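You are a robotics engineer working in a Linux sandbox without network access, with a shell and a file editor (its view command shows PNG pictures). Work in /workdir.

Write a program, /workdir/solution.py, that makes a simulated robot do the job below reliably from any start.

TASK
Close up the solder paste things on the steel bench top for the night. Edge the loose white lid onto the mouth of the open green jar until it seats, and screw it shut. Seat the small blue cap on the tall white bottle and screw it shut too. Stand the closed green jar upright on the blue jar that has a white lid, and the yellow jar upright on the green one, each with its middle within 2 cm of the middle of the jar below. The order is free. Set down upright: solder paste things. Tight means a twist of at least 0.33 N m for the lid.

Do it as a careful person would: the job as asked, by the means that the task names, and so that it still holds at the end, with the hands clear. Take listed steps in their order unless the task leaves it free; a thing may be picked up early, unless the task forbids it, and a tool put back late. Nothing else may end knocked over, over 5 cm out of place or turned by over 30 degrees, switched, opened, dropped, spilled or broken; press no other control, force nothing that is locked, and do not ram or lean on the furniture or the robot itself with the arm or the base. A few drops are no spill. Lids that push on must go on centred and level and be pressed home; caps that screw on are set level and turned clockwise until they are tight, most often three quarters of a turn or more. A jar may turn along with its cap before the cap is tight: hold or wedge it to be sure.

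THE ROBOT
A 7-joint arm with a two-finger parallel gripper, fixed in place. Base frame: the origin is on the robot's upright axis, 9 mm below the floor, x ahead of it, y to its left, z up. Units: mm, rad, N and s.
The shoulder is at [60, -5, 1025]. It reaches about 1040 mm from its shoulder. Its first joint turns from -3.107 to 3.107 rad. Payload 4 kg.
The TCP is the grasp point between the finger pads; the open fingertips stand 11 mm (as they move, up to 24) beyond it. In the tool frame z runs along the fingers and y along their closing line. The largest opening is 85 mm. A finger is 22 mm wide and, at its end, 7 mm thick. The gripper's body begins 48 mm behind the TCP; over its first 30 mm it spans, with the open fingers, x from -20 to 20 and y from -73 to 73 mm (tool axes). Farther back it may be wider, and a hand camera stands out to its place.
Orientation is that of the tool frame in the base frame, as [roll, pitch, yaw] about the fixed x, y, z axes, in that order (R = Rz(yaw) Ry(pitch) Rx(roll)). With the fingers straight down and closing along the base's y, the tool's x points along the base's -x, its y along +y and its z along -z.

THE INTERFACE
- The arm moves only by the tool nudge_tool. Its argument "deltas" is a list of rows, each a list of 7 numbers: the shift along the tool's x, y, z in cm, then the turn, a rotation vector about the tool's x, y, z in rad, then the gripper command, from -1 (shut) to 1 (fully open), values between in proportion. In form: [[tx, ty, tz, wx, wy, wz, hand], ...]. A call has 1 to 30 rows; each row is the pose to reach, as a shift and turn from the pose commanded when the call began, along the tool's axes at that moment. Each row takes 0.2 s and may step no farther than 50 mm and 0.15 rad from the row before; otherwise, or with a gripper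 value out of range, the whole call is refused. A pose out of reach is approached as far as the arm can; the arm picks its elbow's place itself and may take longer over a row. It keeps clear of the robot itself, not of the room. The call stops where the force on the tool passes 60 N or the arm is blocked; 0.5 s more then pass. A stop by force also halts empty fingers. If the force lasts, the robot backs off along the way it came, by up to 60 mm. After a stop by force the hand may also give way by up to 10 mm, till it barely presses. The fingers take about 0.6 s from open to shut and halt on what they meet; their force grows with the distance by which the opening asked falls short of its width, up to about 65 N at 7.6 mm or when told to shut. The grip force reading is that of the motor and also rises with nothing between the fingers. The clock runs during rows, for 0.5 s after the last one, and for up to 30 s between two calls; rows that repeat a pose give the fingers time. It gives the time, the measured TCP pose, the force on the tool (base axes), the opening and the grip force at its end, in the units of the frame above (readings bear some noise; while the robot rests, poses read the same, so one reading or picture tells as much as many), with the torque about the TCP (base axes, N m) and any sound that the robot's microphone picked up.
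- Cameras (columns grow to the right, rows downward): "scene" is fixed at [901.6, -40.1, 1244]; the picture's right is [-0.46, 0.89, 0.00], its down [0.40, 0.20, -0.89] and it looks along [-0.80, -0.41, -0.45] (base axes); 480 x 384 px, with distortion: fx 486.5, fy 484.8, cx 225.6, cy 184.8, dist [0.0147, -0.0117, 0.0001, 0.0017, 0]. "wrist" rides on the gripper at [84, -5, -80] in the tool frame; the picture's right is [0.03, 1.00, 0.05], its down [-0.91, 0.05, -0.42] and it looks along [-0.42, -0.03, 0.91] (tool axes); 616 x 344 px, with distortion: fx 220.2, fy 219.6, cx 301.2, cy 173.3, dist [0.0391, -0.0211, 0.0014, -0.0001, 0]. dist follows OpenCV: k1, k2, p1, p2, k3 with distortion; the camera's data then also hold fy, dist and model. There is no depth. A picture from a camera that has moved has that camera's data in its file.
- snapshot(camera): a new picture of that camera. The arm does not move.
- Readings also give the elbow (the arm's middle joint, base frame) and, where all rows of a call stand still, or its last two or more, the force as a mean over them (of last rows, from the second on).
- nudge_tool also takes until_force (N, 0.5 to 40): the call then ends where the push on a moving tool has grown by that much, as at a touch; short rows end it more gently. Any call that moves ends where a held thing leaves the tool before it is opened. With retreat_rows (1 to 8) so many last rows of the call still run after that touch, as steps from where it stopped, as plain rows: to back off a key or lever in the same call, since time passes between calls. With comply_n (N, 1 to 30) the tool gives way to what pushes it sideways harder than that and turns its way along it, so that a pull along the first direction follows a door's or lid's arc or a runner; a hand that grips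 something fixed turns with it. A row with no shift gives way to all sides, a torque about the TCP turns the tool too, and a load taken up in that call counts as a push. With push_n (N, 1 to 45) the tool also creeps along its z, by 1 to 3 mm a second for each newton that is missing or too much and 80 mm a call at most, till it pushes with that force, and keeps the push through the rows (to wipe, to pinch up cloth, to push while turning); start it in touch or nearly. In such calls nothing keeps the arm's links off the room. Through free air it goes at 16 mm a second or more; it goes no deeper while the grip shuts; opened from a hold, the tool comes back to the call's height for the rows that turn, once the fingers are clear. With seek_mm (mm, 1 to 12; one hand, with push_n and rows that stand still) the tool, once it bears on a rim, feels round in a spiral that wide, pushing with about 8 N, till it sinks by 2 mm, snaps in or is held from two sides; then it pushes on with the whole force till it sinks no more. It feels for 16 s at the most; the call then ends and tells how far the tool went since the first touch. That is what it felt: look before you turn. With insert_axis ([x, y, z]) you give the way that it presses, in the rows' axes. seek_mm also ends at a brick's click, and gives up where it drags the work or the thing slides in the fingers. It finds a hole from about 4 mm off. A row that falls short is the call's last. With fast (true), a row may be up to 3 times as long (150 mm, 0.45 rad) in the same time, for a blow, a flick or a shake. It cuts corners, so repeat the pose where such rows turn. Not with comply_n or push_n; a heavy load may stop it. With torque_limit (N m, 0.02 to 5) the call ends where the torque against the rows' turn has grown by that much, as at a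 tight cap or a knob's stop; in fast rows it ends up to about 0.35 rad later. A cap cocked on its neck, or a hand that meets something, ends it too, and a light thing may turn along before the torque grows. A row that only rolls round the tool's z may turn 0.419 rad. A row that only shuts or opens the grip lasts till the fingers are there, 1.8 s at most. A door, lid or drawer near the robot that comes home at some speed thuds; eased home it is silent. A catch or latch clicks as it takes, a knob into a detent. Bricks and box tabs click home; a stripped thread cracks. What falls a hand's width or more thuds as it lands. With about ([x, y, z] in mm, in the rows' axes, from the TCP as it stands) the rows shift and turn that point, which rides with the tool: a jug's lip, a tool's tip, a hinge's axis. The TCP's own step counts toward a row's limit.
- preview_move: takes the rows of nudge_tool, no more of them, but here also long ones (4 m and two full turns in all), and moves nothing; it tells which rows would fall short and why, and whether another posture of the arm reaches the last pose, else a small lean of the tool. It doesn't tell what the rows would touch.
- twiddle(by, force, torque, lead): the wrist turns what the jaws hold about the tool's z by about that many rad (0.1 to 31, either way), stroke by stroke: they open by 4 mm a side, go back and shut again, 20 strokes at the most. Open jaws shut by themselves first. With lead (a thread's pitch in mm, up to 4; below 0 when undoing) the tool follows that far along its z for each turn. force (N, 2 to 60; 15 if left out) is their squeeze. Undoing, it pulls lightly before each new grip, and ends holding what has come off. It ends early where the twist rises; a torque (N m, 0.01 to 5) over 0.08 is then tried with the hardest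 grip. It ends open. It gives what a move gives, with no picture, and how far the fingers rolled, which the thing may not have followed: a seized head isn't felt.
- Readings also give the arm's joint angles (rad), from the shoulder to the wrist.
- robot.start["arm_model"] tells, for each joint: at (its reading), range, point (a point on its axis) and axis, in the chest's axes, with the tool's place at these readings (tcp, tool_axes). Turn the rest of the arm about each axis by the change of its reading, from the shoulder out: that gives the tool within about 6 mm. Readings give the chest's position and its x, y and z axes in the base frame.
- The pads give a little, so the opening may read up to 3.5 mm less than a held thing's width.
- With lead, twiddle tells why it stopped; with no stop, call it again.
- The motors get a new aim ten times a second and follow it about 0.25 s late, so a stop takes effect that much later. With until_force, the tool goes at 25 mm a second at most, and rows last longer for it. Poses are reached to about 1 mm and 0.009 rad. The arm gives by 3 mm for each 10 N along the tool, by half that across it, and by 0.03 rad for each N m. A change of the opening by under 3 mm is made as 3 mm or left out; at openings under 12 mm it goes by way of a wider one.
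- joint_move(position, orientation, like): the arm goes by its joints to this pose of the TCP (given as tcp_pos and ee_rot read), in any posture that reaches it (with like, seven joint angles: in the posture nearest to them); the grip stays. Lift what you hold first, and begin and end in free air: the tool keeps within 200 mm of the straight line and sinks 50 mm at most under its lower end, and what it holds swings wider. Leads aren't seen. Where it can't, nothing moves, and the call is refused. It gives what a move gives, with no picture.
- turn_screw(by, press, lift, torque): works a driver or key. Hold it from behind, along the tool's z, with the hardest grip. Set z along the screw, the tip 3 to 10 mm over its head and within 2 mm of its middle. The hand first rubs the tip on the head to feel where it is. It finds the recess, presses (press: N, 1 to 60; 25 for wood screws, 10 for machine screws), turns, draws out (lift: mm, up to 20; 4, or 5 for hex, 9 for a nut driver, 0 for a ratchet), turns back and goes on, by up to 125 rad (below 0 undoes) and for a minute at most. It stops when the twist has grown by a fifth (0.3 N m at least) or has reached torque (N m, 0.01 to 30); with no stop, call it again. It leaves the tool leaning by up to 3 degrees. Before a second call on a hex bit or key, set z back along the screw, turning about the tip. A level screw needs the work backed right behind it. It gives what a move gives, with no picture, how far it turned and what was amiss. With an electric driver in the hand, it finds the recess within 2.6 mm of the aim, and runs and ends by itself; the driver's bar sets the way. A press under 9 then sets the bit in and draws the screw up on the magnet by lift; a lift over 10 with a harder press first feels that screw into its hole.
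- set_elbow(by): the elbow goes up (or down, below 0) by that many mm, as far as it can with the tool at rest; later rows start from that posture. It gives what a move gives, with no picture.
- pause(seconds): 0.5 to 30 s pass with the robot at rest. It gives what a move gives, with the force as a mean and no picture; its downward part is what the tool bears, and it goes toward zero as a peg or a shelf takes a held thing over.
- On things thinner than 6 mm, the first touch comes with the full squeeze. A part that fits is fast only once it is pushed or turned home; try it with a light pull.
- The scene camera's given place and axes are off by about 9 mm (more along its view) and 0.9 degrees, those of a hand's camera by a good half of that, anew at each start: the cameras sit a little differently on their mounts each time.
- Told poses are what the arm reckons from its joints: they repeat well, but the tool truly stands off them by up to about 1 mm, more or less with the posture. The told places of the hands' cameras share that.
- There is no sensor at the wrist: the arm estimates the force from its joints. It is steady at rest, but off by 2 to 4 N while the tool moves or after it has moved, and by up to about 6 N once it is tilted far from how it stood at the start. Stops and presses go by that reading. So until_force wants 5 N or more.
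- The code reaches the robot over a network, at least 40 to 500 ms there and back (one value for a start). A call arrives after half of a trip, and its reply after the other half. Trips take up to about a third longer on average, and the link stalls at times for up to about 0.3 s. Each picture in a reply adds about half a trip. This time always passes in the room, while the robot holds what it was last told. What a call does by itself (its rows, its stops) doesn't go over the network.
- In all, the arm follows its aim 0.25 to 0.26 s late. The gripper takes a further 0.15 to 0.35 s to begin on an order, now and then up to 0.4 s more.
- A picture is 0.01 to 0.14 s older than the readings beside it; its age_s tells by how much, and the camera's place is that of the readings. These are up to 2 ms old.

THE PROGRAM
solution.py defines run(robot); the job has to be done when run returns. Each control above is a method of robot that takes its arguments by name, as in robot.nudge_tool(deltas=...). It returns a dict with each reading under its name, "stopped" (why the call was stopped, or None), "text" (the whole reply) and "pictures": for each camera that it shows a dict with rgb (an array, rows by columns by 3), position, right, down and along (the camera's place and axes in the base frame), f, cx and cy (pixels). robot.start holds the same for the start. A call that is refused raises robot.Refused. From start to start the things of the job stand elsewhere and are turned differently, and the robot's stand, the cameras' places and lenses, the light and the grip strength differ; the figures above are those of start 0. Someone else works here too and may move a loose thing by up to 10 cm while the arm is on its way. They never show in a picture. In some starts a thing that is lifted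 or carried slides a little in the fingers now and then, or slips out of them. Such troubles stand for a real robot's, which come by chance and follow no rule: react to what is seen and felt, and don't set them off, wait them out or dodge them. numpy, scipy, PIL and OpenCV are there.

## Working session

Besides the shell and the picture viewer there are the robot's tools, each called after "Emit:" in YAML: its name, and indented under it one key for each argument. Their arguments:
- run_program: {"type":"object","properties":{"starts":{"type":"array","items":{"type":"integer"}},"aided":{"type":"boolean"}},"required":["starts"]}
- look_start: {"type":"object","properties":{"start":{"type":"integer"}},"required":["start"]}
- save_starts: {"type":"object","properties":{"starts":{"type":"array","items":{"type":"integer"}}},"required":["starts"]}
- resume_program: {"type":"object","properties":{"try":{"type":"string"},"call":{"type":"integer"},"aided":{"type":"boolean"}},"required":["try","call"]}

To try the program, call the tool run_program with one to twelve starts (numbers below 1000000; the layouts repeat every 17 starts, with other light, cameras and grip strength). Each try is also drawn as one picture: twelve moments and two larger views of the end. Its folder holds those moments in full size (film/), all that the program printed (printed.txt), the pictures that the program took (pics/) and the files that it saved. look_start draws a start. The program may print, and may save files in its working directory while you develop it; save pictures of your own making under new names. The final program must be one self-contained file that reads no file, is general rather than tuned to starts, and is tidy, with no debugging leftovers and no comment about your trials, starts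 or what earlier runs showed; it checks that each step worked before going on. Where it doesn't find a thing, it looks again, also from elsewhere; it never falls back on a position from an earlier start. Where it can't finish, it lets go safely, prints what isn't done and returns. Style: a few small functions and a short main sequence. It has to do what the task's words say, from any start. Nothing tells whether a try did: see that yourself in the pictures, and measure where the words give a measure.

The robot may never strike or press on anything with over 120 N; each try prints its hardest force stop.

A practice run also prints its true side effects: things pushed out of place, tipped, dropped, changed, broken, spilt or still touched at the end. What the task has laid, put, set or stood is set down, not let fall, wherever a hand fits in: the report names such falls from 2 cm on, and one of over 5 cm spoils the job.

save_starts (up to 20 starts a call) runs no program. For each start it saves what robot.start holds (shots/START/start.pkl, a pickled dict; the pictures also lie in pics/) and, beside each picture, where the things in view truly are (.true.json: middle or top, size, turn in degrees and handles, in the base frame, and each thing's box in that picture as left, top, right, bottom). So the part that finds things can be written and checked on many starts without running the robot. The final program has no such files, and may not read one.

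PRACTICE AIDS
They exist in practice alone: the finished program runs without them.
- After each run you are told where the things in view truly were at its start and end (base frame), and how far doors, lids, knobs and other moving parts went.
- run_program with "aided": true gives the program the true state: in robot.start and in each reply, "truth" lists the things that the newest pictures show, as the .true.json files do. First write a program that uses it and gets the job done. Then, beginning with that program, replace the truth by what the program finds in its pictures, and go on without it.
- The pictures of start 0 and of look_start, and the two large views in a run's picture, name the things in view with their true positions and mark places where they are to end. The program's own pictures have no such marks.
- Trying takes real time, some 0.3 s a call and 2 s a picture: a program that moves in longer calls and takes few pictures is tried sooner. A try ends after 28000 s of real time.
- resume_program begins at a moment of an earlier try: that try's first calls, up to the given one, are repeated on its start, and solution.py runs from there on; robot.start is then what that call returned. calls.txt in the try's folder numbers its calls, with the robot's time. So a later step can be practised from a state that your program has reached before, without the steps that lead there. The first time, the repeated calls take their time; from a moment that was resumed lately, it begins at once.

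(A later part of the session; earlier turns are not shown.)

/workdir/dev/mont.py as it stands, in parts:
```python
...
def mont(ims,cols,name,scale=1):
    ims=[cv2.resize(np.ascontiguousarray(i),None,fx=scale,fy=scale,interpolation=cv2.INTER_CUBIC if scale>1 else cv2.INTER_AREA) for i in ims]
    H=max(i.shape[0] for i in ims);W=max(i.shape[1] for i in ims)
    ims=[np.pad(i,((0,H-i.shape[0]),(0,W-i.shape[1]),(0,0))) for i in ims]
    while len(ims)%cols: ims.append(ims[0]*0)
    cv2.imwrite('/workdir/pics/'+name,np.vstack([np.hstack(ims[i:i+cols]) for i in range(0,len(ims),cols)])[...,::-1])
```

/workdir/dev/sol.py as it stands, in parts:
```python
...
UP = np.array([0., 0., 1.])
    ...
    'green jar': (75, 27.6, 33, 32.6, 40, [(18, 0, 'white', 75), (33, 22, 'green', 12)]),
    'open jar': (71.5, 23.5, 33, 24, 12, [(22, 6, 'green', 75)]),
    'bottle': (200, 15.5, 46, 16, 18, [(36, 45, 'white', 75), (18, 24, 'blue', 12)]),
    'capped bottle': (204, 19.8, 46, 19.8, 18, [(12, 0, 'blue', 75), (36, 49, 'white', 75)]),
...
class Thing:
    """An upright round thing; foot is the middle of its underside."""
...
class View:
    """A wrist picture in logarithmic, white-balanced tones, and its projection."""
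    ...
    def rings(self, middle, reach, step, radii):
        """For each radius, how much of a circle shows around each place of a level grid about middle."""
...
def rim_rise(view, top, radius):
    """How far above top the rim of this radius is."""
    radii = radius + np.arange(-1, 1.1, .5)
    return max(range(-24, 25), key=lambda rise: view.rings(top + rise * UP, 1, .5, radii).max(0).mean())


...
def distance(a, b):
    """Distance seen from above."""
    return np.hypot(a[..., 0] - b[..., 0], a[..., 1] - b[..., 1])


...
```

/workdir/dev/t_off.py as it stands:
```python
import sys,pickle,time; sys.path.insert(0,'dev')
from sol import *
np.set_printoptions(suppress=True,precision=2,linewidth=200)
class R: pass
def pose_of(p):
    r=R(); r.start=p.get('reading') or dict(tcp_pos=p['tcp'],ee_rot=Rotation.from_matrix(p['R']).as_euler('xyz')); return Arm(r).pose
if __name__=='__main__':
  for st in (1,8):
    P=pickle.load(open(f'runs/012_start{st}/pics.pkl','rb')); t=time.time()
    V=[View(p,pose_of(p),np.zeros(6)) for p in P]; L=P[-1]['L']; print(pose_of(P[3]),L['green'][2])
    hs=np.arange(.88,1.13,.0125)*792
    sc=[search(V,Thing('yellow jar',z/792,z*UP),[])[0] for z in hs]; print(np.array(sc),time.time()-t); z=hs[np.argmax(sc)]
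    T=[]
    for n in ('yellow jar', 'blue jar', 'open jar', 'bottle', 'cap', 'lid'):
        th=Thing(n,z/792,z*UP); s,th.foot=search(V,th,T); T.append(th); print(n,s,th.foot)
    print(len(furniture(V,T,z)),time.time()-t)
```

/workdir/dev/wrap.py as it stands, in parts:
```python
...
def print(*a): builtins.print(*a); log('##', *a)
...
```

```bash
cd /workdir; sed -n 340,720p dev/sol.py
```

```text
            raise Trouble('the hand did not get to its place')

    def swing(self, goal):
        """Go to the pose by the joints, so that the elbow ends up on top."""
        posture = [float(bearing(goal)), 0, 0, 1.5, 0, 1.2, float(goal[3])]
        try:
            self.reading = self.robot.joint_move(position=goal[:3].tolist(), like=posture,
                                                 orientation=axes(goal).as_euler('xyz').tolist())
        except self.robot.Refused:
            self.move(goal)


# ---------------------------------------------------------------- getting about the bench

class Scout(Arm):
    """The arm, with what it knows of the bench."""

    def __init__(self, robot):
        super().__init__(robot)
        self.things, self.columns, self.bench, self.homes = [], np.zeros((0, 4)), None, None
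        self.held, self.hold = None, None   # what is in the fingers, and the pose in which it was taken
        self.mount, self.sides = np.zeros(6), itertools.cycle((1, -1))
        self.survey_height = min(self.pose[2] + 20, 1220)
        self.camera = axes(self.pose).inv().apply(robot.start['pictures']['wrist']['position'] - self.pose[:3])

    def look(self):
        return View(self.robot.snapshot(camera='wrist')['pictures']['wrist'], self.pose, self.mount)

    def obstacles(self, *ignored):
        """Columns (x, y, top, radius) for the furniture and the things."""
        things = [thing for thing in self.things if thing not in (self.held, *ignored)]
        return np.array([*self.columns, *([*thing.top, thing.radius] for thing in things),
                         *([*(thing.top - 15 * UP), thing.girth] for thing in things)]).reshape(-1, 4)

    def risk(self, poses, width, *ignored):
        """A cost for each pose that grows as the hand or its load gets near anything, or out of reach."""
        columns, tool, discs = self.obstacles(*ignored), axes(poses), hand_discs(min(width, 85))
        columns = columns[distance(columns, poses.mean(0)) < np.ptp(poses[:, :2], axis=0).sum() + 300]
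        if self.held and self.held not in ignored:
            discs.append((*axes(self.hold).inv().apply(-self.held.grip_height * UP), self.held.girth))
        cost = 100 * overreach(poses)
        for *offset, radius in discs:
            middle = poses[:, :3] + tool.apply(offset) - np.outer(radius * abs(poses[:, 5]), UP)
            beside = distance(middle[:, None], columns) - radius - columns[:, 3]
            gap = np.maximum(beside, middle[:, 2:] - columns[:, 2]).min(1, initial=MARGIN)
            cost += (MARGIN - gap) ** 2
        return cost

    def route(self, goal):
        """The shortest way to the pose that keeps clear: up, across, perhaps nearer the robot, and down."""
        ends, routes = np.array([self.pose, goal]), []
        inward = (SHOULDER - ends[:, :3])[:, :2] / distance(ends, SHOULDER)[:, None]
        heights = np.linspace(ends[:, 2].min(), self.survey_height, 9)
        for height, *pulls in itertools.product(heights, (0, 50, 120), (0, 50, 120)):
            vias = np.c_[ends[:, :2] + inward * np.c_[pulls], np.maximum(ends[:, 2], height), ends[:, 3:]]
            routes.append(np.array([ends[0], *vias, goal]))
        best, lowest = None, np.inf
        for route in sorted(routes, key=length):
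            if length(route) < lowest:
                legs = [np.linspace(*leg, int(length(leg) / 15) + 2)[1:] for leg in zip(route, route[1:])]
                cost = length(route) + self.risk(np.vstack(legs), self.reading['grip_width']).sum()
                best, lowest = (route, cost) if cost < lowest else (best, lowest)
        return best

    def travel(self, goal):
        """Go to the pose round the obstacles, ready to stop at a touch on the way down."""
        route = self.route(goal)
        for before, pose in zip(route, route[1:]):
            guard = {'until_force': 12} if pose[2] < before[2] - 5 else {}
            stopped = length([before, pose]) > 0 and self.move(pose, **guard)
            self.check_grip()
            if stopped:
                raise Trouble('the hand met something on its way')

    def check_grip(self):
        """If the load has gone, expect it on whatever is under the hand."""
        if self.held and (self.reading['grasp_force'] < 4 or abs(self.reading['grip_width'] - 2 * self.held.waist) > 6):
            lost, self.held = self.held, None
            levels = [thing.top[2] - SEAT_DEPTH.get(lost.name, 0) / 2 for thing in self.things
                      if thing is not lost and distance(thing.top, self.pose) < thing.radius]
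            lost.foot = np.r_[self.pose[:2], max([self.bench, *levels])]
            raise Trouble(f'the {lost.name} is not in the fingers')

    def sweep(self):
        """Views of the bench from a zigzag arc around the robot, with the hand the other way round each time."""
        side, views = next(self.sides), []
        angles = np.radians(np.arange(-120, 25, 8) + 8 * side)
        places = SHOULDER[:2] + np.resize([400, 460], (len(angles), 1)) * np.c_[np.cos(angles), np.sin(angles)]
        poses = [np.r_[place, self.survey_height, side * 1.57, -side * .45, 0] for place in places]
        if distance(self.pose, poses[0]) > distance(self.pose, poses[-1]):
            poses.reverse()
        if self.things:
            self.travel(min(poses, key=lambda pose: distance(pose, self.pose)))
        self.swing(poses[0])
        for pose in poses:
            self.move(pose)
            self.rest()
            self.check_grip()
            views.append(self.look())
        return views

    def find_all(self, views):
        """Bring the places of the things up to date, as far as the views show them; returns those found."""
        found = []
        for thing in self.things:
            thing.foot[2] = self.bench
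            if thing is not self.held:
                score, thing.foot = search(views, thing, found)
                found += [thing] if score else []
        return found

    def identify(self, views, bench):
        """Find the six things and the furniture on a bench of this height."""
        self.bench = bench
        self.things = [Thing(name, bench) for name in ('yellow jar', 'blue jar', 'open jar', 'bottle', 'cap', 'lid')]
        self.things = self.find_all(views)
        self.columns = furniture(views, self.things, bench)
        self.homes = np.array([thing.foot for thing in self.things])
        if len(self.things) < 6:
            raise Trouble(f'only these were found: {[thing.name for thing in self.things]}')

    def feel_top(self, thing, depth):
        """The height at which the shut fingers touch the thing's middle, down to this depth under its top."""
        above = np.r_[thing.top + 50 * UP, self.pose[3], 0, 0]
        self.grip(0)
        self.move(above)
        self.move(raised(above, fingertip(0) - 50 - depth), until_force=6)
        top = self.pose[2] - fingertip(0)
        self.move(above)
        self.grip(85)
        return top

    def calibrate(self, jar, far_views):
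        """Feel the height of the jar, and true up the camera on it."""
        views = [self.look_down_on(jar)]
        for yaws in (YAWS[32:41], YAWS[18:27], YAWS[4:13]):
            poses = fan(jar.top + 50 * UP, yaws)
            self.travel(poses[np.argmin(self.risk(poses, 85) + abs(yaws - yaws.mean()))])
            views.append(self.look())
        top = pinpoint(views[0], jar, 25)
        if top is None:
            raise Trouble(f'the {jar.name} is not where it was seen')
        jar.foot[:2] = top[:2]
        jar.foot[2] = self.feel_top(jar, 30) - jar.height
        for _ in range(3):
            mount, misfit = fit_mount(views + far_views, jar)
        if sum(misfit < 1) < 7 or misfit[:4].max() > 1.5:
            raise Trouble(f'the views of the {jar.name} do not agree')
        self.mount = mount

    def look_down_on(self, thing):
        """A view with the camera straight above the thing."""
        poses = np.vstack([fan(thing.top + height * UP, YAWS[2:-2]) for height in (135, 175, 215)])
        poses = shifted(poses, -self.camera - self.mount[:3])
        cost = self.risk(poses, self.reading['grip_width']) + poses[:, 2] + 10 * abs(poses[:, 3] - self.pose[3])
        self.travel(poses[cost.argmin()])
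        self.rest()
        return self.look()

    def locate(self, thing):
        """Bring the thing's place up to date, looking all over the bench if it has gone."""
        for sweeps_left in (2, 1, 0):
            for _ in range(3):
                view = self.look_down_on(thing)
                top = pinpoint(view, thing)
                if top is None or not shows_colour([view], top, thing.scale, *thing.colours[0]):
                    break
                thing.foot[:2] = top[:2]
                if distance(top, view.eye) < 8:
                    return
            if sweeps_left:
                self.find_all(self.sweep())
        raise DeadEnd(f'the {thing.name} was not found standing within reach')


# ---------------------------------------------------------------- handling

class Worker(Scout):
    """The arm at work."""

    def best_hold(self, thing, foot, lean):
        """Cost and pose of the best way to hold the thing while it stands at foot."""
        poses = fan(foot + thing.grip_height * UP, lean=lean)
        way_in = (poses, shifted(poses, -(thing.grip_depth + 20) * UP))
        cost = sum(self.risk(stage, 2 * thing.waist + 20, thing) for stage in way_in)
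        cost += 3 * abs(YAWS - self.pose[3]) + 10 * np.cos(YAWS) + 50 * abs(lean)
        return cost.min(), poses[cost.argmin()]

    def best_stroke(self, vessel, foot, closure):
        """Cost and first pose of the best stroke for screwing the closure on the vessel at foot."""
        poses = fan(foot + (vessel.height - SEAT_DEPTH[closure.name] * vessel.scale + closure.grip_height) * UP)
        cost = self.risk(poses, 2 * closure.waist + 20, vessel, closure) + 10 * (1 + np.cos(YAWS))
        cost += 100 * overreach(raised(poses, 30))
        count = round(STROKE / (YAWS[1] - YAWS[0]))
        worst = np.lib.stride_tricks.sliding_window_view(cost, count + 1).max(1)
        return worst.min(), poses[worst.argmin() + count]

    def free_spot(self, thing, closure=None):
        """A near place with room for the thing and for closing it, amid the things' places and so on the bench."""
        mixes = np.random.default_rng(0).dirichlet([.5] * len(self.homes), 300) @ self.homes
        spots = np.r_[thing.foot[:2], self.bench] + np.linspace(0, 1, 300)[:, None] * (mixes - thing.foot) * (1 - UP)
        columns = self.obstacles(thing)
        gaps = (distance(spots[:, None], columns) - columns[:, 3]).min(1) - thing.girth
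        cost = (40 - gaps).clip(0) ** 2 + .1 * distance(spots, thing.foot)
        for i, spot in enumerate(spots):
            cost[i] += (self.best_stroke(thing, spot, closure) if closure
                        else self.best_hold(thing, spot, self.hold[5]))[0]
        return spots[cost.argmin()]

    def pick(self, thing, destination, leans=LEANS):
        """Take the thing gently, with a lean that suits both its place and its destination."""
        self.locate(thing)
        ends = (thing.foot, destination)
        lean = min(leans, key=lambda lean: sum(self.best_hold(thing, foot, lean)[0] for foot in ends))
        pose = self.best_hold(thing, thing.foot, lean)[1]
        above = shifted(pose, -(thing.grip_depth + 20) * UP)
        self.grip(2 * thing.waist + 20)
        self.travel(above)
        self.settle(above)
        if thing.foot[2] < self.bench + 5 and pinpoint(self.look(), thing, 3) is None:
            raise Trouble(f'the {thing.name} is not under the hand')
        if self.move(pose, until_force=8):
            raise Trouble(f'the hand met something on its way to the {thing.name}')
        self.settle(pose)
        self.grip(2 * thing.waist - 3)
        self.held, self.hold = thing, pose
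        self.check_grip()
        self.move(shifted(pose, -25 * UP))
        self.check_grip()

    def lower(self, pose, clearance):
        """Lower the load toward the pose till it bears; returns how far above its place it then is."""
        self.travel(raised(pose, clearance))
        self.settle(raised(pose, clearance))
        touched = self.move(raised(pose, -22), until_force=8)
        self.check_grip()
        if not touched:
            raise Trouble(f'there is nothing under the {self.held.name}')
        top = self.pose[:3] + (self.held.height - self.held.grip_height) * UP
        return self.pose[2] - pose[2] + rim_rise(self.look(), top, self.held.radius)

    def set_down(self, foot):
        """Stand the load at foot, and let go once it bears there."""
        pose = self.best_hold(self.held, foot, self.hold[5])[1]
        if self.lower(pose, 25) > 8 and self.pose[2] > pose[2] + 5:
            raise Trouble(f'something is in the way of the {self.held.name}')
        self.held.foot = np.array(foot)
        self.let_go()

    def let_go(self):
        """Open the fingers and draw them clear."""
        depth, self.held = self.held.grip_depth if self.held else 40, None
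        self.grip(self.reading['grip_width'] + 20)
        self.move(shifted(self.pose, -(depth + 22) * UP))
        self.grip(85)

    def seat(self, vessel):
        """Edge the held closure about on the vessel's mouth till it sinks on; returns the pose there."""
        self.locate(vessel)
        depth = SEAT_DEPTH[self.held.name] * vessel.scale
        pose, clearance = self.best_stroke(vessel, vessel.foot, self.held)[1], depth + 15
        for offset in (0 * UP, *(1.5 * CIRCLE[::8]), *(3 * CIRCLE[2::4])):
            if self.lower(shifted(pose, offset), clearance) < depth / 2:
                return np.r_[self.pose[:2], pose[2:]]
            clearance = self.pose[2] - pose[2] + 5
        raise Trouble(f'the {self.held.name} did not seat')

    def turn_back(self, seated):
        """Ease off, open the fingers, and turn the hand back to where the closure seated."""
        self.press(8)
        pose = np.r_[self.pose[:2], seated[2:]]
        self.grip(2 * self.held.waist + 14)
        self.move(raised(pose, 4))
        self.settle(pose)

    def clamp(self, push):
        """Grip the closure hard, and push its vessel onto the bench so that it stands the twist."""
        self.grip(0)
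        self.check_grip()
        self.press(push)

    def stroke(self, turn):
        """Turn the closure under a light push; returns how far it sank."""
        self.clamp(22)
        level = self.pose[2]
        self.nudge(np.outer(np.arange(1, 9) / 8, [0, 0, 0, 0, 0, turn]), push_n=22, torque_limit=.6)
        return level - self.pose[2]

    def tighten(self, push):
        """Turn the closure on under this push till the vessel turns along; returns the twist that takes."""
        idle, level, torques = np.mean([self.rest()['torque'][2] for _ in range(5)]), self.pose[2], []
        self.clamp(min(push, 45))
        for turn in (0, 0, .14, .14, .14, .03, .03, .03, .03):
            sink = np.clip((push - self.reading['force'][2]) / 3, -2, 3 * (self.pose[2] > level - 3))
            self.nudge([[0, 0, sink, 0, 0, turn]])
            torques.append(self.reading['torque'][2])
        return np.mean(torques[-5:]) - idle

    def screw(self, seated):
        """Screw the held closure down from the pose where it seated; returns the twist reached."""
        sunk, twist = 0, 0
        for _ in range(3):
            self.turn_back(seated)
            sunk += self.stroke(STROKE)
        if sunk < 1:
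            self.stroke(-STROKE)
            raise Trouble(f'the {self.held.name} did not take the thread')
        for push, enough in [(38, TIGHT + .22)] + [(55, TIGHT + .05)] * 4:
            self.turn_back(seated)
            twist = max(twist, self.tighten(push))
            if twist > enough:
                break
            if twist < TIGHT / 2:
                self.turn_back(seated)
                self.stroke(STROKE)
        self.press(8)
        return twist


# ---------------------------------------------------------------- the job

def take_stock(worker):
    """Find the bench's height, the things and the furniture."""
    views = worker.sweep()
    heights = np.arange(.88, 1.13, .0125) * NOMINAL_BENCH
    worker.identify(views, max(heights, key=lambda z: search(views, Thing('yellow jar', z), [])[0]))
    jar = worker.things[1]
    worker.calibrate(jar, views)
    worker.identify(views, jar.top[2] / (1 + SHAPES[jar.name][0] / NOMINAL_BENCH))


def close(worker, vessel, closure):
    """Screw the closure on the vessel, after moving the vessel if the hand has no room there."""
    if closure.foot[2] < worker.bench + 5:
        worker.locate(vessel)
        if worker.best_stroke(vessel, vessel.foot, closure)[0] > 150:
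            spot = worker.free_spot(vessel, closure)
            worker.pick(vessel, spot)
            worker.set_down(spot)
    worker.pick(closure, vessel.top, leans=[0])
    twist = worker.screw(worker.seat(vessel))
    vessel.foot[:2] = worker.pose[:2]
    vessel.become(CLOSED[vessel.name])
    worker.things.remove(closure)
    worker.let_go()
    print(f'The {closure.name} is screwed on with about {twist:.2f} N m.')
    if twist < TIGHT:
        print(f'Not done: getting the {closure.name} tight.')


def stack(worker, upper, lower):
    """Stand one jar on another; from then on the two count as one thing."""
    worker.pick(upper, lower.top)
    worker.locate(lower)
    worker.set_down(lower.top)
    worker.locate(upper)
    offset = distance(upper.top, lower.top)
    if offset > 10:
        raise Trouble(f'the {upper.name} stands {offset:.0f} mm off the middle')
    worker.things.remove(lower)
    upper.foot[2], upper.height = worker.bench, upper.height + lower.height
    print(f'The {upper.name} stands on the {lower.name}, {offset:.0f} mm off its middle.')


def free_hand(worker):
    """Put down whatever is held: on a free spot if one can be reached, else on what is below."""
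    for _ in range(3):
        if not worker.held:
            break
        spot = worker.free_spot(worker.held)
        try:
            worker.move(raised(worker.pose, 30))
            return worker.set_down(spot)
        except Trouble:
            worker.columns = np.vstack([worker.columns, [*spot, 40]])
    if worker.held:
        worker.move(raised(worker.pose, worker.bench - worker.pose[2]), until_force=8)
    worker.let_go()


def attempt(worker, step, *things):
```

```bash
cd /workdir; cat dev/wrap.py; echo -----; cat dev/t_v3.py; echo ----; cat dev/mont.py; ls dev runs | head -150
```

```text
# ================= development wrapper
import pickle, sys, time, traceback, builtins
np.set_printoptions(suppress=True, precision=2, linewidth=220)
_LOG = open('log.txt', 'w'); _PICS = []; _W = {}
def log(*a): builtins.print(*a, file=_LOG, flush=True)
def print(*a): builtins.print(*a); log('##', *a)
_KEYS = ('time_s','tcp_pos','ee_rot','force','torque','grip_width','grasp_force','joint angles','elbow','chest position','chest axes')
def _where():
    f = sys._getframe(2); n = []
    while f and f.f_code.co_name not in ('run', 'attempt'):
        if f.f_code.co_name not in ('nudge', 'g', '<listcomp>', '<lambda>'): n.append(f.f_code.co_name)
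        f = f.f_back
    return '>'.join(n[::-1])
class _Proxy:
    def __init__(s, r): s.r = r; s.start = r.start; s.Refused = r.Refused; s.last = r.start; _W['truth'] = r.start.get('truth')
    def __getattr__(s, name):
        def call(**k):
            r = getattr(s.r, name)(**k); w = _where()
            if name == 'snapshot':
                _W['truth'] = r.get('truth')
                p = dict(r['pictures'][k['camera']]); p.update(reading={q: s.last[q] for q in _KEYS}, tag=w, truth=r.get('truth')); _PICS.append(p)
                if 'sweep' not in w: log('   pic', len(_PICS) - 1, w)
                for t in r.get('truth') or []:
                    if t['name'] in ('lid', 'solder paste jar', 'alcohol bottle'):
                        c = np.array(t['centre']); seen = _W.setdefault('seen', [])
                        if all(np.linalg.norm(c - q) > 2.5 for q in seen):
                            seen.append(c); rel = Rotation.from_euler('xyz', s.last['ee_rot']).inv().apply(c - s.last['tcp_pos'])
                            if len(_PICS) > 19: log('   TRUE', len(_PICS) - 1, t['name'][-6:], c, 'tilt', t['tilt'], 'rel', rel.round(1))
                return r
            s.last = r
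            extra = [l[:110] for l in r['text'].split('\n') if not l.startswith(('joints allow','stopped in','mean force')) and l.split(':')[0] not in _KEYS]
            if name != 'pause' and ('sweep' not in w or extra or r['stopped'] or name != 'nudge_tool'):
                a = Arm(s); a.reading = r
                log('t%.0f' % r['time_s'], w, len(k.get('deltas', [])), '%.1f %.1f %.1f | %.2f %.3f %.3f' % tuple(a.pose), 'F', *r['force'], 'Tz', r['torque'][2], 'w', r['grip_width'], 'g', r['grasp_force'], 'q7 %.2f' % r['joint angles'][6], 'ez %.0f' % r['elbow'][2], str(r['stopped'] or '')[:60], *extra)
            return r
        return call
def _true(top):
    T = [t for t in _W.get('truth') or [] if 'foot_top_z' in t and abs(t['foot_top_z'][1] - top[2]) < 25]
    if not T: return ''
    t = min(T, key=lambda t: distance(np.array(t['centre']), top))
    return 'err %s' % (top - [*t['centre'][:2], t['foot_top_z'][1]])
def _spy(name, show):
    f = globals()[name]
    def g(*a, **k):
        r = f(*a, **k); show(r, *a); return r
    globals()[name] = g
_spy('pinpoint', lambda r, v, t, *a: 'fit_mount' in _where() or log('   pinpoint', t.name, t.top, None if r is None else r - t.top, '' if r is None else _true(r)))
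_spy('fit_mount', lambda r, *a: (_W.__setitem__('mount', r[0]), log('   mount', r[0][:3], r[0][3:] * 1000, r[1])))
_spy('search', lambda r, v, t, *a: r[0] and log('   search', t.name, '%.2f' % r[0], r[1], _true(r[1] + t.height * UP)))
_spy('furniture', lambda r, v, t, b: _W.update(columns=r, bench=b))
_spy('rim_rise', lambda r, v, top, *a: log('   rim_rise', r, _true(top + r * UP)))
def _spym(name):
    f = getattr(Worker, name)
    def g(s, *a, **k):
        r = f(s, *a, **k); log('   RES', name, [x for x in a if np.isscalar(x)], np.round(r, 2)); return r
    setattr(Worker, name, g)
for _n in ('lower', 'stroke', 'tighten', 'free_spot', 'feel_top'): _spym(_n)
_run = run
def run(robot):
    t = time.time()
    try: _run(_Proxy(robot))
    except Exception: log(traceback.format_exc()); raise
    finally:
        log('real', time.time() - t, 'cpu', time.process_time()); pickle.dump(dict(pics=_PICS, columns=_W.get('columns'), mount=_W.get('mount'), bench=_W.get('bench')), open('pics.pkl', 'wb'))
-----
import sys; sys.path.insert(0,'dev')
from t_off import *
R={}
for st in (28,20,21,30,27,19,32,23,17,25,12,22):
    D=pickle.load(open(f'dev/close_{st}.pkl','rb')); b=D['bench']
    for p in D['pics']:
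        g=p['reading']['grasp_force']
        kind='nadir' if 'look_down_on' in p['tag'] else 'hover' if p['tag'].endswith('pick>look') and g<5 else 'held' if g>10 and p['tag'].endswith(('seat>look','set_down>look')) else None
        if not kind: continue
        pose=pose_of(p); v=View(p,pose,D['mount'])
        T=[t for t in p['truth'] if t['name'] in('lid','solder paste jar','alcohol bottle') and distance(np.array(t['centre']),v.eye if kind=='nadir' else pose)<(15 if kind=='nadir' else 3) and t['tilt']<5]
        if not T: continue
        t=max(T,key=lambda t:t['foot_top_z'][1]); true=np.r_[t['centre'][:2],t['foot_top_z'][1]]
        if t['name']=='solder paste jar' and p['truth'].index(t)>0: true[2]+=3.5; name='lid'
        else: name='bottle' if t['name'][0]=='a' else 'open jar' if t['name']!='lid' else 'cap' if t['size'][2]>18 else 'lid'
        th=Thing(name,b); th.foot=true-th.height*UP
        if kind=='held': e=rim_rise(v,np.r_[pose[:2],true[2]],th.radius)
        else:
            if kind=='hover':
                th.foot=th.foot+[40,30,0]; R.setdefault('false',[]).append(pinpoint(v,th,3) is not None); th.foot=true-th.height*UP
                r=pinpoint(v,th); R.setdefault(name+' wide',[]).append(99 if r is None else distance(r,true))
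            r=pinpoint(v,th,18 if kind=='nadir' else 3); e=99 if r is None else distance(r,true)
        R.setdefault(name+' '+kind,[]).append(e)
for k in sorted(R): a=np.sort(np.array(R[k],float)); print(k,len(a),'mean %.2f'%a.mean(),a[:2],a[-4:])
----
import cv2,numpy as np
def mont(ims,cols,name,scale=1):
    ims=[cv2.resize(np.ascontiguousarray(i),None,fx=scale,fy=scale,interpolation=cv2.INTER_CUBIC if scale>1 else cv2.INTER_AREA) for i in ims]
    H=max(i.shape[0] for i in ims);W=max(i.shape[1] for i in ims)
    ims=[np.pad(i,((0,H-i.shape[0]),(0,W-i.shape[1]),(0,0))) for i in ims]
    while len(ims)%cols: ims.append(ims[0]*0)
    cv2.imwrite('/workdir/pics/'+name,np.vstack([np.hstack(ims[i:i+cols]) for i in range(0,len(ims),cols)])[...,::-1])
dev:
base.py
close_12.pkl
close_17.pkl
close_19.pkl
close_20.pkl
close_21.pkl
close_22.pkl
close_23.pkl
close_25.pkl
close_27.pkl
close_28.pkl
close_30.pkl
close_32.pkl
e1.py
e10.py
e2.py
e3.py
e4.py
e5.py
e6.py
e7.py
e8.py
e9.py
fr.py
mont.py
p1.py
p2.py
sol.py
sol_v1.py
sol_v2.py
t_cloud.py
t_det.py
t_held.py
t_held0.py
t_mount.py
t_nadir.py
t_off.py
t_pin.py
t_pin2.py
t_v3.py
v1.py
v2.py
v3.py
v4.py
wrap.py

runs:
005_start2
006_start2
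007_start10
007_start12
007_start19
007_start2
007_start36
008_start10
009_start10
010_start11
010_start13
010_start2
010_start3
010_start36
010_start4
011_start3
012_start0
012_start1
012_start10
012_start11
012_start2
012_start3
012_start4
012_start5
012_start6
012_start7
012_start8
012_start9
013_start1
014_start1
014_start13
014_start2
014_start6
015_start1
016_start12
016_start17
016_start19
016_start20
016_start21
016_start22
016_start23
016_start25
016_start27
016_start28
016_start30
016_start32
```

```bash
cd /workdir; sed -n 718,760p dev/sol.py; cat dev/t_off.py; cat dev/t_held.py
```

```text
def attempt(worker, step, *things):
    """Do a step, freeing the hand and starting over after trouble; says whether it got done."""
    for count in range(7):
        try:
            if things and count in (3, 5):
                worker.find_all(worker.sweep())
            step(worker, *things)
            return True
        except (Trouble, worker.robot.Refused) as trouble:
            print(f'Trouble: {trouble}.')
            free_hand(worker)
            if isinstance(trouble, DeadEnd):
                break
    return False


def run(robot):
    worker = Worker(robot)
    capped = closed = on_blue = on_green = False
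    if attempt(worker, take_stock):
        yellow, blue, green, bottle, cap, lid = worker.things
        capped = attempt(worker, close, bottle, cap)
        closed = attempt(worker, close, green, lid)
        on_blue = closed and attempt(worker, stack, green, blue)
        on_green = on_blue and attempt(worker, stack, yellow, green)
    worker.move(raised(worker.pose, 50))
    for job, done in (('capping the bottle', capped), ('closing the green jar', closed),
                      ('standing the green jar on the blue one', on_blue),
                      ('standing the yellow jar on the green one', on_green)):
        if not done:
            print(f'Not done: {job}.')
import sys,pickle,time; sys.path.insert(0,'dev')
from sol import *
np.set_printoptions(suppress=True,precision=2,linewidth=200)
class R: pass
def pose_of(p):
    r=R(); r.start=p.get('reading') or dict(tcp_pos=p['tcp'],ee_rot=Rotation.from_matrix(p['R']).as_euler('xyz')); return Arm(r).pose
if __name__=='__main__':
  for st in (1,8):
    P=pickle.load(open(f'runs/012_start{st}/pics.pkl','rb')); t=time.time()
    V=[View(p,pose_of(p),np.zeros(6)) for p in P]; L=P[-1]['L']; print(pose_of(P[3]),L['green'][2])
    hs=np.arange(.88,1.13,.0125)*792
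    sc=[search(V,Thing('yellow jar',z/792,z*UP),[])[0] for z in hs]; print(np.array(sc),time.time()-t); z=hs[np.argmax(sc)]
    T=[]
    for n in ('yellow jar', 'blue jar', 'open jar', 'bottle', 'cap', 'lid'):
        th=Thing(n,z/792,z*UP); s,th.foot=search(V,th,T); T.append(th); print(n,s,th.foot)
    print(len(furniture(V,T,z)),time.time()-t)
import sys; sys.path.insert(0,'dev')
from t_off import *
def held_top(view, top, radius):
    best=(0,None)
    cells,step,near=80,.5,12
    for rise in np.arange(-14,22,1.):
        sc=view.rings(top+rise*UP,cells,step,[radius])[0][cells-near:cells+near+1,cells-near:cells+near+1]
        _,s,_,(c,r)=cv2.minMaxLoc(sc)
        if s>best[0]: best=(s,top+[step*(c-near),step*(r-near),rise])
    return best
if __name__=='__main__':
  for st in (28,20,21,30,27,19,32,23,17,25,12,22):
    D=pickle.load(open(f'dev/close_{st}.pkl','rb')); s=D['scale']; out=[]
    for p in D['pics']:
        if p['reading']['grasp_force']<10 or p['reading']['grip_width']<30 or not p['tag'].endswith(('seat>look','set_down>look')): continue
        pose=pose_of(p); T=[t for t in p['truth'] if t['name'] in('lid','solder paste jar') and np.linalg.norm(np.r_[t['centre'][:2],t['foot_top_z'][1]]-pose[:3])<28]
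        if not T: continue
        t=max(T,key=lambda t:t['foot_top_z'][1]); true=np.r_[t['centre'][:2],t['foot_top_z'][1]]
        if t['tilt']>5: continue
        name='open jar' if t['name']!='lid' else 'cap' if t['size'][2]>18 else 'lid'
        th=Thing(name,s,[0,0,0]); top=pose[:3]+(th.height-grip_height(th))*UP
        v=View(p,pose,D['mount']); v.clear[:]=1
        sc,est=held_top(v,top,th.radius)
        e=axes(pose).inv().apply(est-true)
        out.append('%s%+.0f:%.2f(%.0f,%.0f,%.0f)'%(name[0],(true-top)[2],sc,*e))
    print(st,*out[::2])
```

```bash
cd /workdir; cat > dev/t_rise.py <<'EOF'
import sys; sys.path.insert(0,'dev')
from t_off import *
from mont import mont
ims=[]; CASES=[]
for st in (28,20,21,30,27,19,32,23,17,25,12,22):
    D=pickle.load(open(f'dev/close_{st}.pkl','rb')); b=D['bench']
    for i,p in enumerate(D['pics']):
        g=p['reading']['grasp_force']
        if not(g>10 and p['tag'].endswith(('seat>look','set_down>look'))): continue
        pose=pose_of(p)
        T=[t for t in p['truth'] if t['name'] in('lid','solder paste jar','alcohol bottle') and distance(np.array(t['centre']),pose)<3 and t['tilt']<5]
        if not T: continue
        t=max(T,key=lambda t:t['foot_top_z'][1]); true=np.r_[t['centre'][:2],t['foot_top_z'][1]]
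        if t['name']=='solder paste jar' and p['truth'].index(t)>0: true[2]+=3.5; name='yellow jar'
        else: name='bottle' if t['name'][0]=='a' else 'open jar' if t['name']!='lid' else 'cap' if t['size'][2]>18 else 'lid'
        CASES.append(dict(st=st,i=i,p=p,pose=pose,mount=D['mount'],b=b,name=name,true=true))
pickle.dump(CASES,open('dev/held.pkl','wb'))
for c in CASES:
    v=View(c['p'],c['pose'],c['mount']); th=Thing(c['name'],c['b'])
    e=rim_rise(v,np.r_[c['pose'][:2],c['true'][2]],th.radius)
    if abs(e)>2:
        print(c['st'],c['i'],c['name'],e,'top above tcp',c['true'][2]-c['pose'][2],c['p']['reading']['grip_width'],c['pose'][5])
        ims.append(c['p']['rgb'][40:300,150:450])
print(len(CASES))
mont(ims[:12],4,'rise.png',1.3)
EOF
python dev/t_rise.py
```

```text
20 51 lid -22 top above tcp -6.400000000000091 56.4 0.003000003804799256
20 52 lid -22 top above tcp -6.2999999999999545 56.4 0.0
21 38 lid -19 top above tcp -9.100000000000023 52.0 0.0020000001659308264
30 11 bottle 22 top above tcp -23.200000000000045 42.2 0.0
30 20 bottle -24 top above tcp -24.5 41.6 -0.007000152118570302
30 29 bottle 24 top above tcp -23.59999999999991 42.2 -0.0020000312780983354
27 15 lid -24 top above tcp -6.399999999999977 58.0 0.005000032267535204
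27 25 lid -20 top above tcp -7.2999999999999545 58.0 0.002000002536541423
27 32 lid -12 top above tcp -110.09999999999991 57.6 0.010000001756074628
27 33 lid -23 top above tcp -87.59999999999991 57.6 0.0
27 41 lid 20 top above tcp -111.29999999999995 57.6 -0.005000108657860158
27 42 lid 19 top above tcp -89.20000000000005 57.6 -0.007000001229293895
32 45 lid -17 top above tcp -107.70000000000005 56.4 -0.0030001107532862115
32 46 lid 22 top above tcp -88.09999999999991 56.4 -0.005000000878081279
17 72 lid -20 top above tcp -8.700000000000045 52.1 0.00500000634126474
22 46 lid -21 top above tcp -8.0 53.6 -0.004000025814183017
126
```

View /workdir/pics/rise.png

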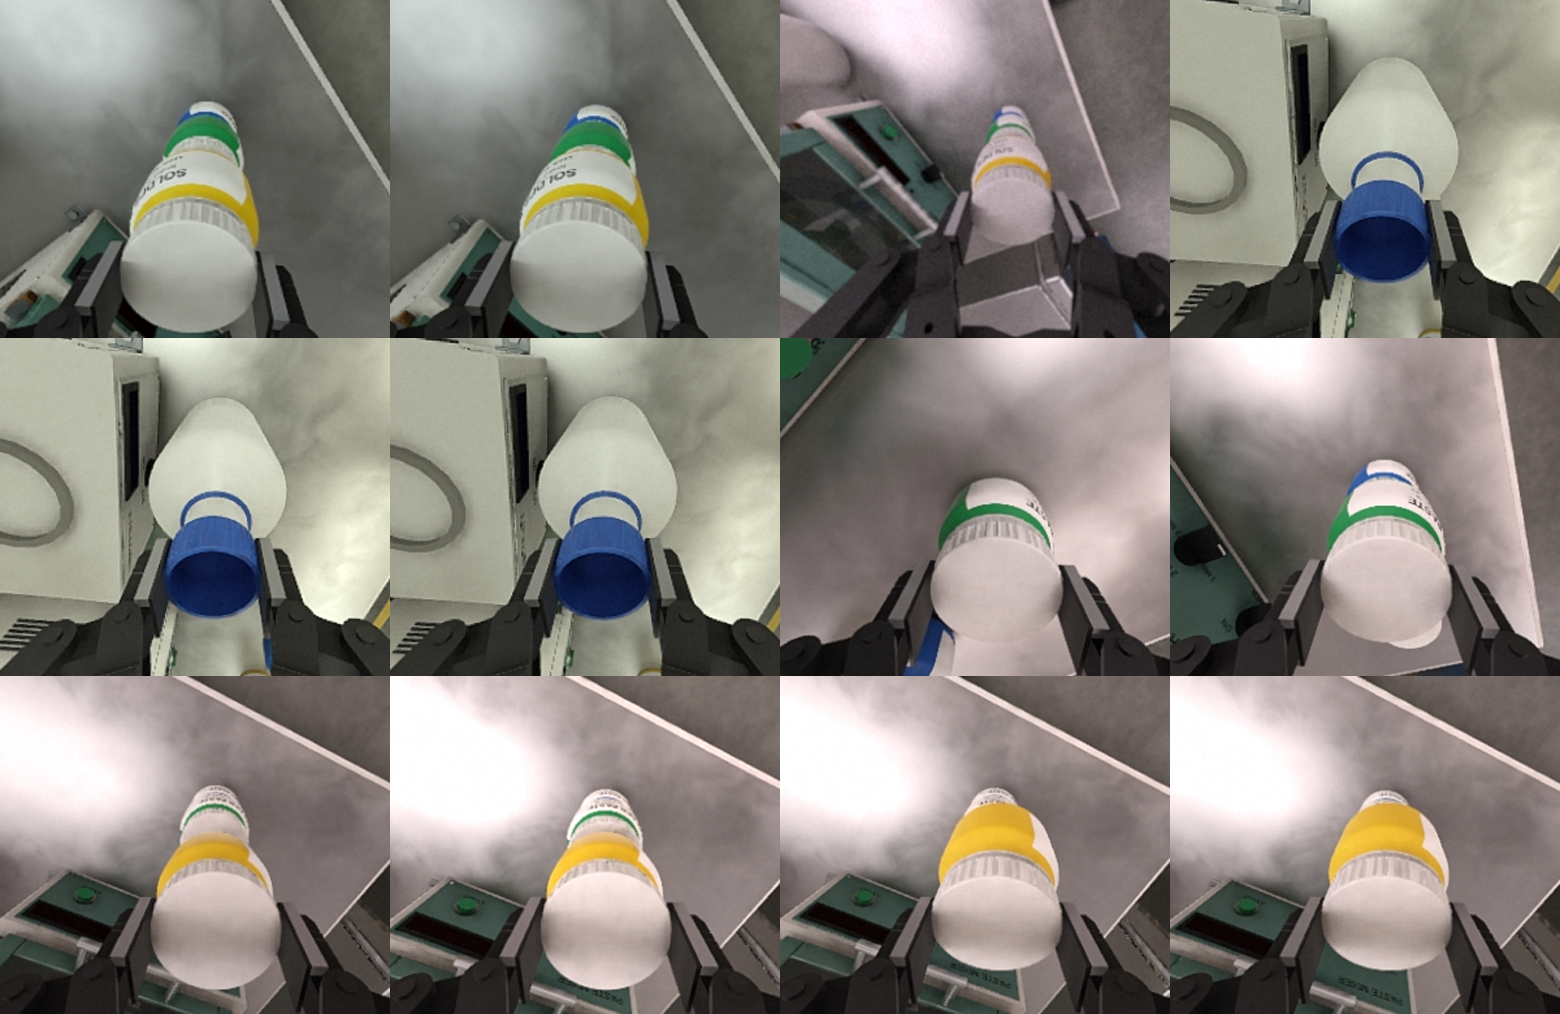

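```bash
cd /workdir; ls runs/016_start17; cat > dev/t_rise2.py <<'EOF'
import sys; sys.path.insert(0,'dev')
from t_off import *
C=[c for c in pickle.load(open('dev/held.pkl','rb')) if abs(c['true'][2]-c['pose'][2])<22]
for c in C:
    v=View(c['p'],c['pose'],c['mount']); th=Thing(c['name'],c['b'])
    radii = th.radius + np.arange(-1, 1.1, .5); top=np.r_[c['pose'][:2],c['true'][2]]
    c['s']=np.array([v.rings(top + rise * UP, 1, .5, radii).max(0).mean() for rise in range(-24,25)])
for name in ('lid','cap','open jar','yellow jar','bottle'):
    S=np.array([c['s'] for c in C if c['name']==name]); 
    if not len(S): continue
    near=S[:,21:28].max(1); far=np.c_[S[:,:19],S[:,30:]].max(1)
    print(name,len(S),'near',np.sort(near)[:5],'margin',np.sort(near-far)[:8])
EOF
python dev/t_rise2.py
```

```text
calls.txt
film
film.png
log.txt
pics
pics.pkl
printed.txt
solution.py
lid 56 near [0.21 0.21 0.21 0.23 0.23] margin [-0.03 -0.02 -0.02 -0.01 -0.01 -0.01 -0.    0.  ]
cap 40 near [0.26 0.26 0.26 0.27 0.27] margin [0.05 0.06 0.06 0.07 0.08 0.08 0.08 0.08]
open jar 16 near [0.32 0.32 0.34 0.34 0.35] margin [0.07 0.1  0.11 0.12 0.13 0.13 0.14 0.14]
bottle 2 near [0.38 0.42] margin [0.07 0.13]
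```

```bash
cd /workdir; cat > dev/t_rise2.py <<'EOF'
import sys; sys.path.insert(0,'dev')
from t_off import *
C=[c for c in pickle.load(open('dev/held.pkl','rb')) if abs(c['true'][2]-c['pose'][2])<22]
for c in C:
    c['v']=View(c['p'],c['pose'],c['mount'])
    if c['name']=='lid' and 'set_down' in c['p']['tag'] and 'stack' in c['p']['tag']: c['name']='yellow jar'
for label,reach,step,dr,red in (('mean1',1,.5,np.arange(-1,1.1,.5),lambda a:a.max(0).mean()),('max2',2,.5,np.arange(-1,1.1,.5),np.max),('max3 .8',3,.8,[-.8,0,.8],np.max),('max2 1',2,1,[-1,0,1],np.max)):
  for c in C:
    v=c['v']; th=Thing(c['name'],c['b'])
    radii = th.radius + np.array(dr); top=np.r_[c['pose'][:2],c['true'][2]]
    c['s']=np.array([red(v.rings(top + rise * UP, reach, step, radii)) for rise in range(-24,25)])
  print(label)
  for name in ('lid','cap','open jar','yellow jar','bottle'):
    S=np.array([c['s'] for c in C if c['name']==name]); 
    if not len(S): continue
    near=S[:,21:28].max(1); far=np.c_[S[:,:19],S[:,30:]].max(1); e=S.argmax(1)-24
    print('  ',name,len(S),'near',np.sort(near)[:3],'margin',np.sort(near-far)[:6],np.sort(e)[[0,1,-2,-1]])
EOF
python dev/t_rise2.py
```

```text
mean1
   lid 22 near [0.21 0.21 0.21] margin [-0.02  0.02  0.03  0.04  0.07  0.07] [-24  -2   2   2]
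   cap 40 near [0.26 0.26 0.26] margin [0.05 0.06 0.06 0.07 0.08 0.08] [-2 -2  2  2]
   open jar 16 near [0.32 0.32 0.34] margin [0.07 0.1  0.11 0.12 0.13 0.13] [-1 -1  1  2]
   yellow jar 34 near [0.24 0.25 0.25] margin [-0.03 -0.02 -0.01 -0.01 -0.01 -0.  ] [-22 -22   2   2]
   bottle 2 near [0.38 0.42] margin [0.07 0.13] [-1  1 -1  1]
max2
   lid 22 near [0.31 0.32 0.33] margin [0.04 0.06 0.08 0.09 0.11 0.12] [-4 -3  2  2]
   cap 40 near [0.35 0.36 0.36] margin [0.07 0.07 0.09 0.09 0.1  0.11] [-4 -4  2  3]
   open jar 16 near [0.42 0.43 0.46] margin [0.13 0.14 0.16 0.17 0.2  0.21] [-3 -2  1  2]
   yellow jar 34 near [0.3  0.34 0.36] margin [-0.05  0.03  0.05  0.06  0.06  0.06] [-24  -4   2   3]
   bottle 2 near [0.5  0.55] margin [0.06 0.21] [-2 -1 -2 -1]
max3 .8
   lid 22 near [0.31 0.33 0.34] margin [0.03 0.07 0.1  0.1  0.1  0.11] [-4 -3  3  4]
   cap 40 near [0.32 0.34 0.35] margin [-0.01 -0.01  0.    0.01  0.01  0.02] [-6 -5  2  3]
   open jar 16 near [0.46 0.46 0.47] margin [0.09 0.17 0.17 0.2  0.2  0.21] [-4 -3 -1 -1]
   yellow jar 34 near [0.32 0.35 0.36] margin [-0.03  0.03  0.03  0.04  0.04  0.04] [-22  -4   2   2]
   bottle 2 near [0.45 0.49] margin [-0.04  0.16] [-3 18 -3 18]
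max2 1
   lid 22 near [0.36 0.36 0.36] margin [0.02 0.08 0.1  0.11 0.11 0.13] [-4 -3  3  4]
   cap 40 near [0.39 0.4  0.4 ] margin [0.02 0.04 0.05 0.07 0.08 0.08] [-5 -4  2  2]
   open jar 16 near [0.5  0.51 0.53] margin [0.17 0.18 0.18 0.19 0.2  0.21] [-2 -2  1  1]
   yellow jar 34 near [0.38 0.4  0.4 ] margin [0.   0.02 0.03 0.04 0.04 0.04] [-4 -4  2  2]
   bottle 2 near [0.52 0.55] margin [0.03 0.17] [0 1 0 1]
```

```bash
cd /workdir; python - <<'EOF'
s=open('dev/sol.py').read()
s=s.replace('''    """How far above top the rim of this radius is."""
    radii = radius + np.arange(-1, 1.1, .5)
    return max(range(-24, 25), key=lambda rise: view.rings(top + rise * UP, 1, .5, radii).max(0).mean())
''','''    """How far above top the rim of this radius is; in doubt, the lesser distance."""
    radii, rises = radius + np.arange(-1, 1.1, .5), np.arange(-24, 25)
    scores = [view.rings(top + rise * UP, 1, .5, radii).max(0).mean() for rise in rises]
    return rises[np.argmax(scores - .002 * abs(rises))]
''')
s=s.replace("'open jar': (71.5, 23.5, 33, 24, 12,","'open jar': (71.5, 23.5, 33, 24.6, 12,").replace("'bottle': (200, 15.5, 46, 16, 18,","'bottle': (200, 15.5, 46, 16.7, 18,")
open('dev/sol.py','w').write(s)
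EOF
cat dev/sol.py dev/wrap.py > solution.py; python -c "import solution"
```

```text
(no output)
```

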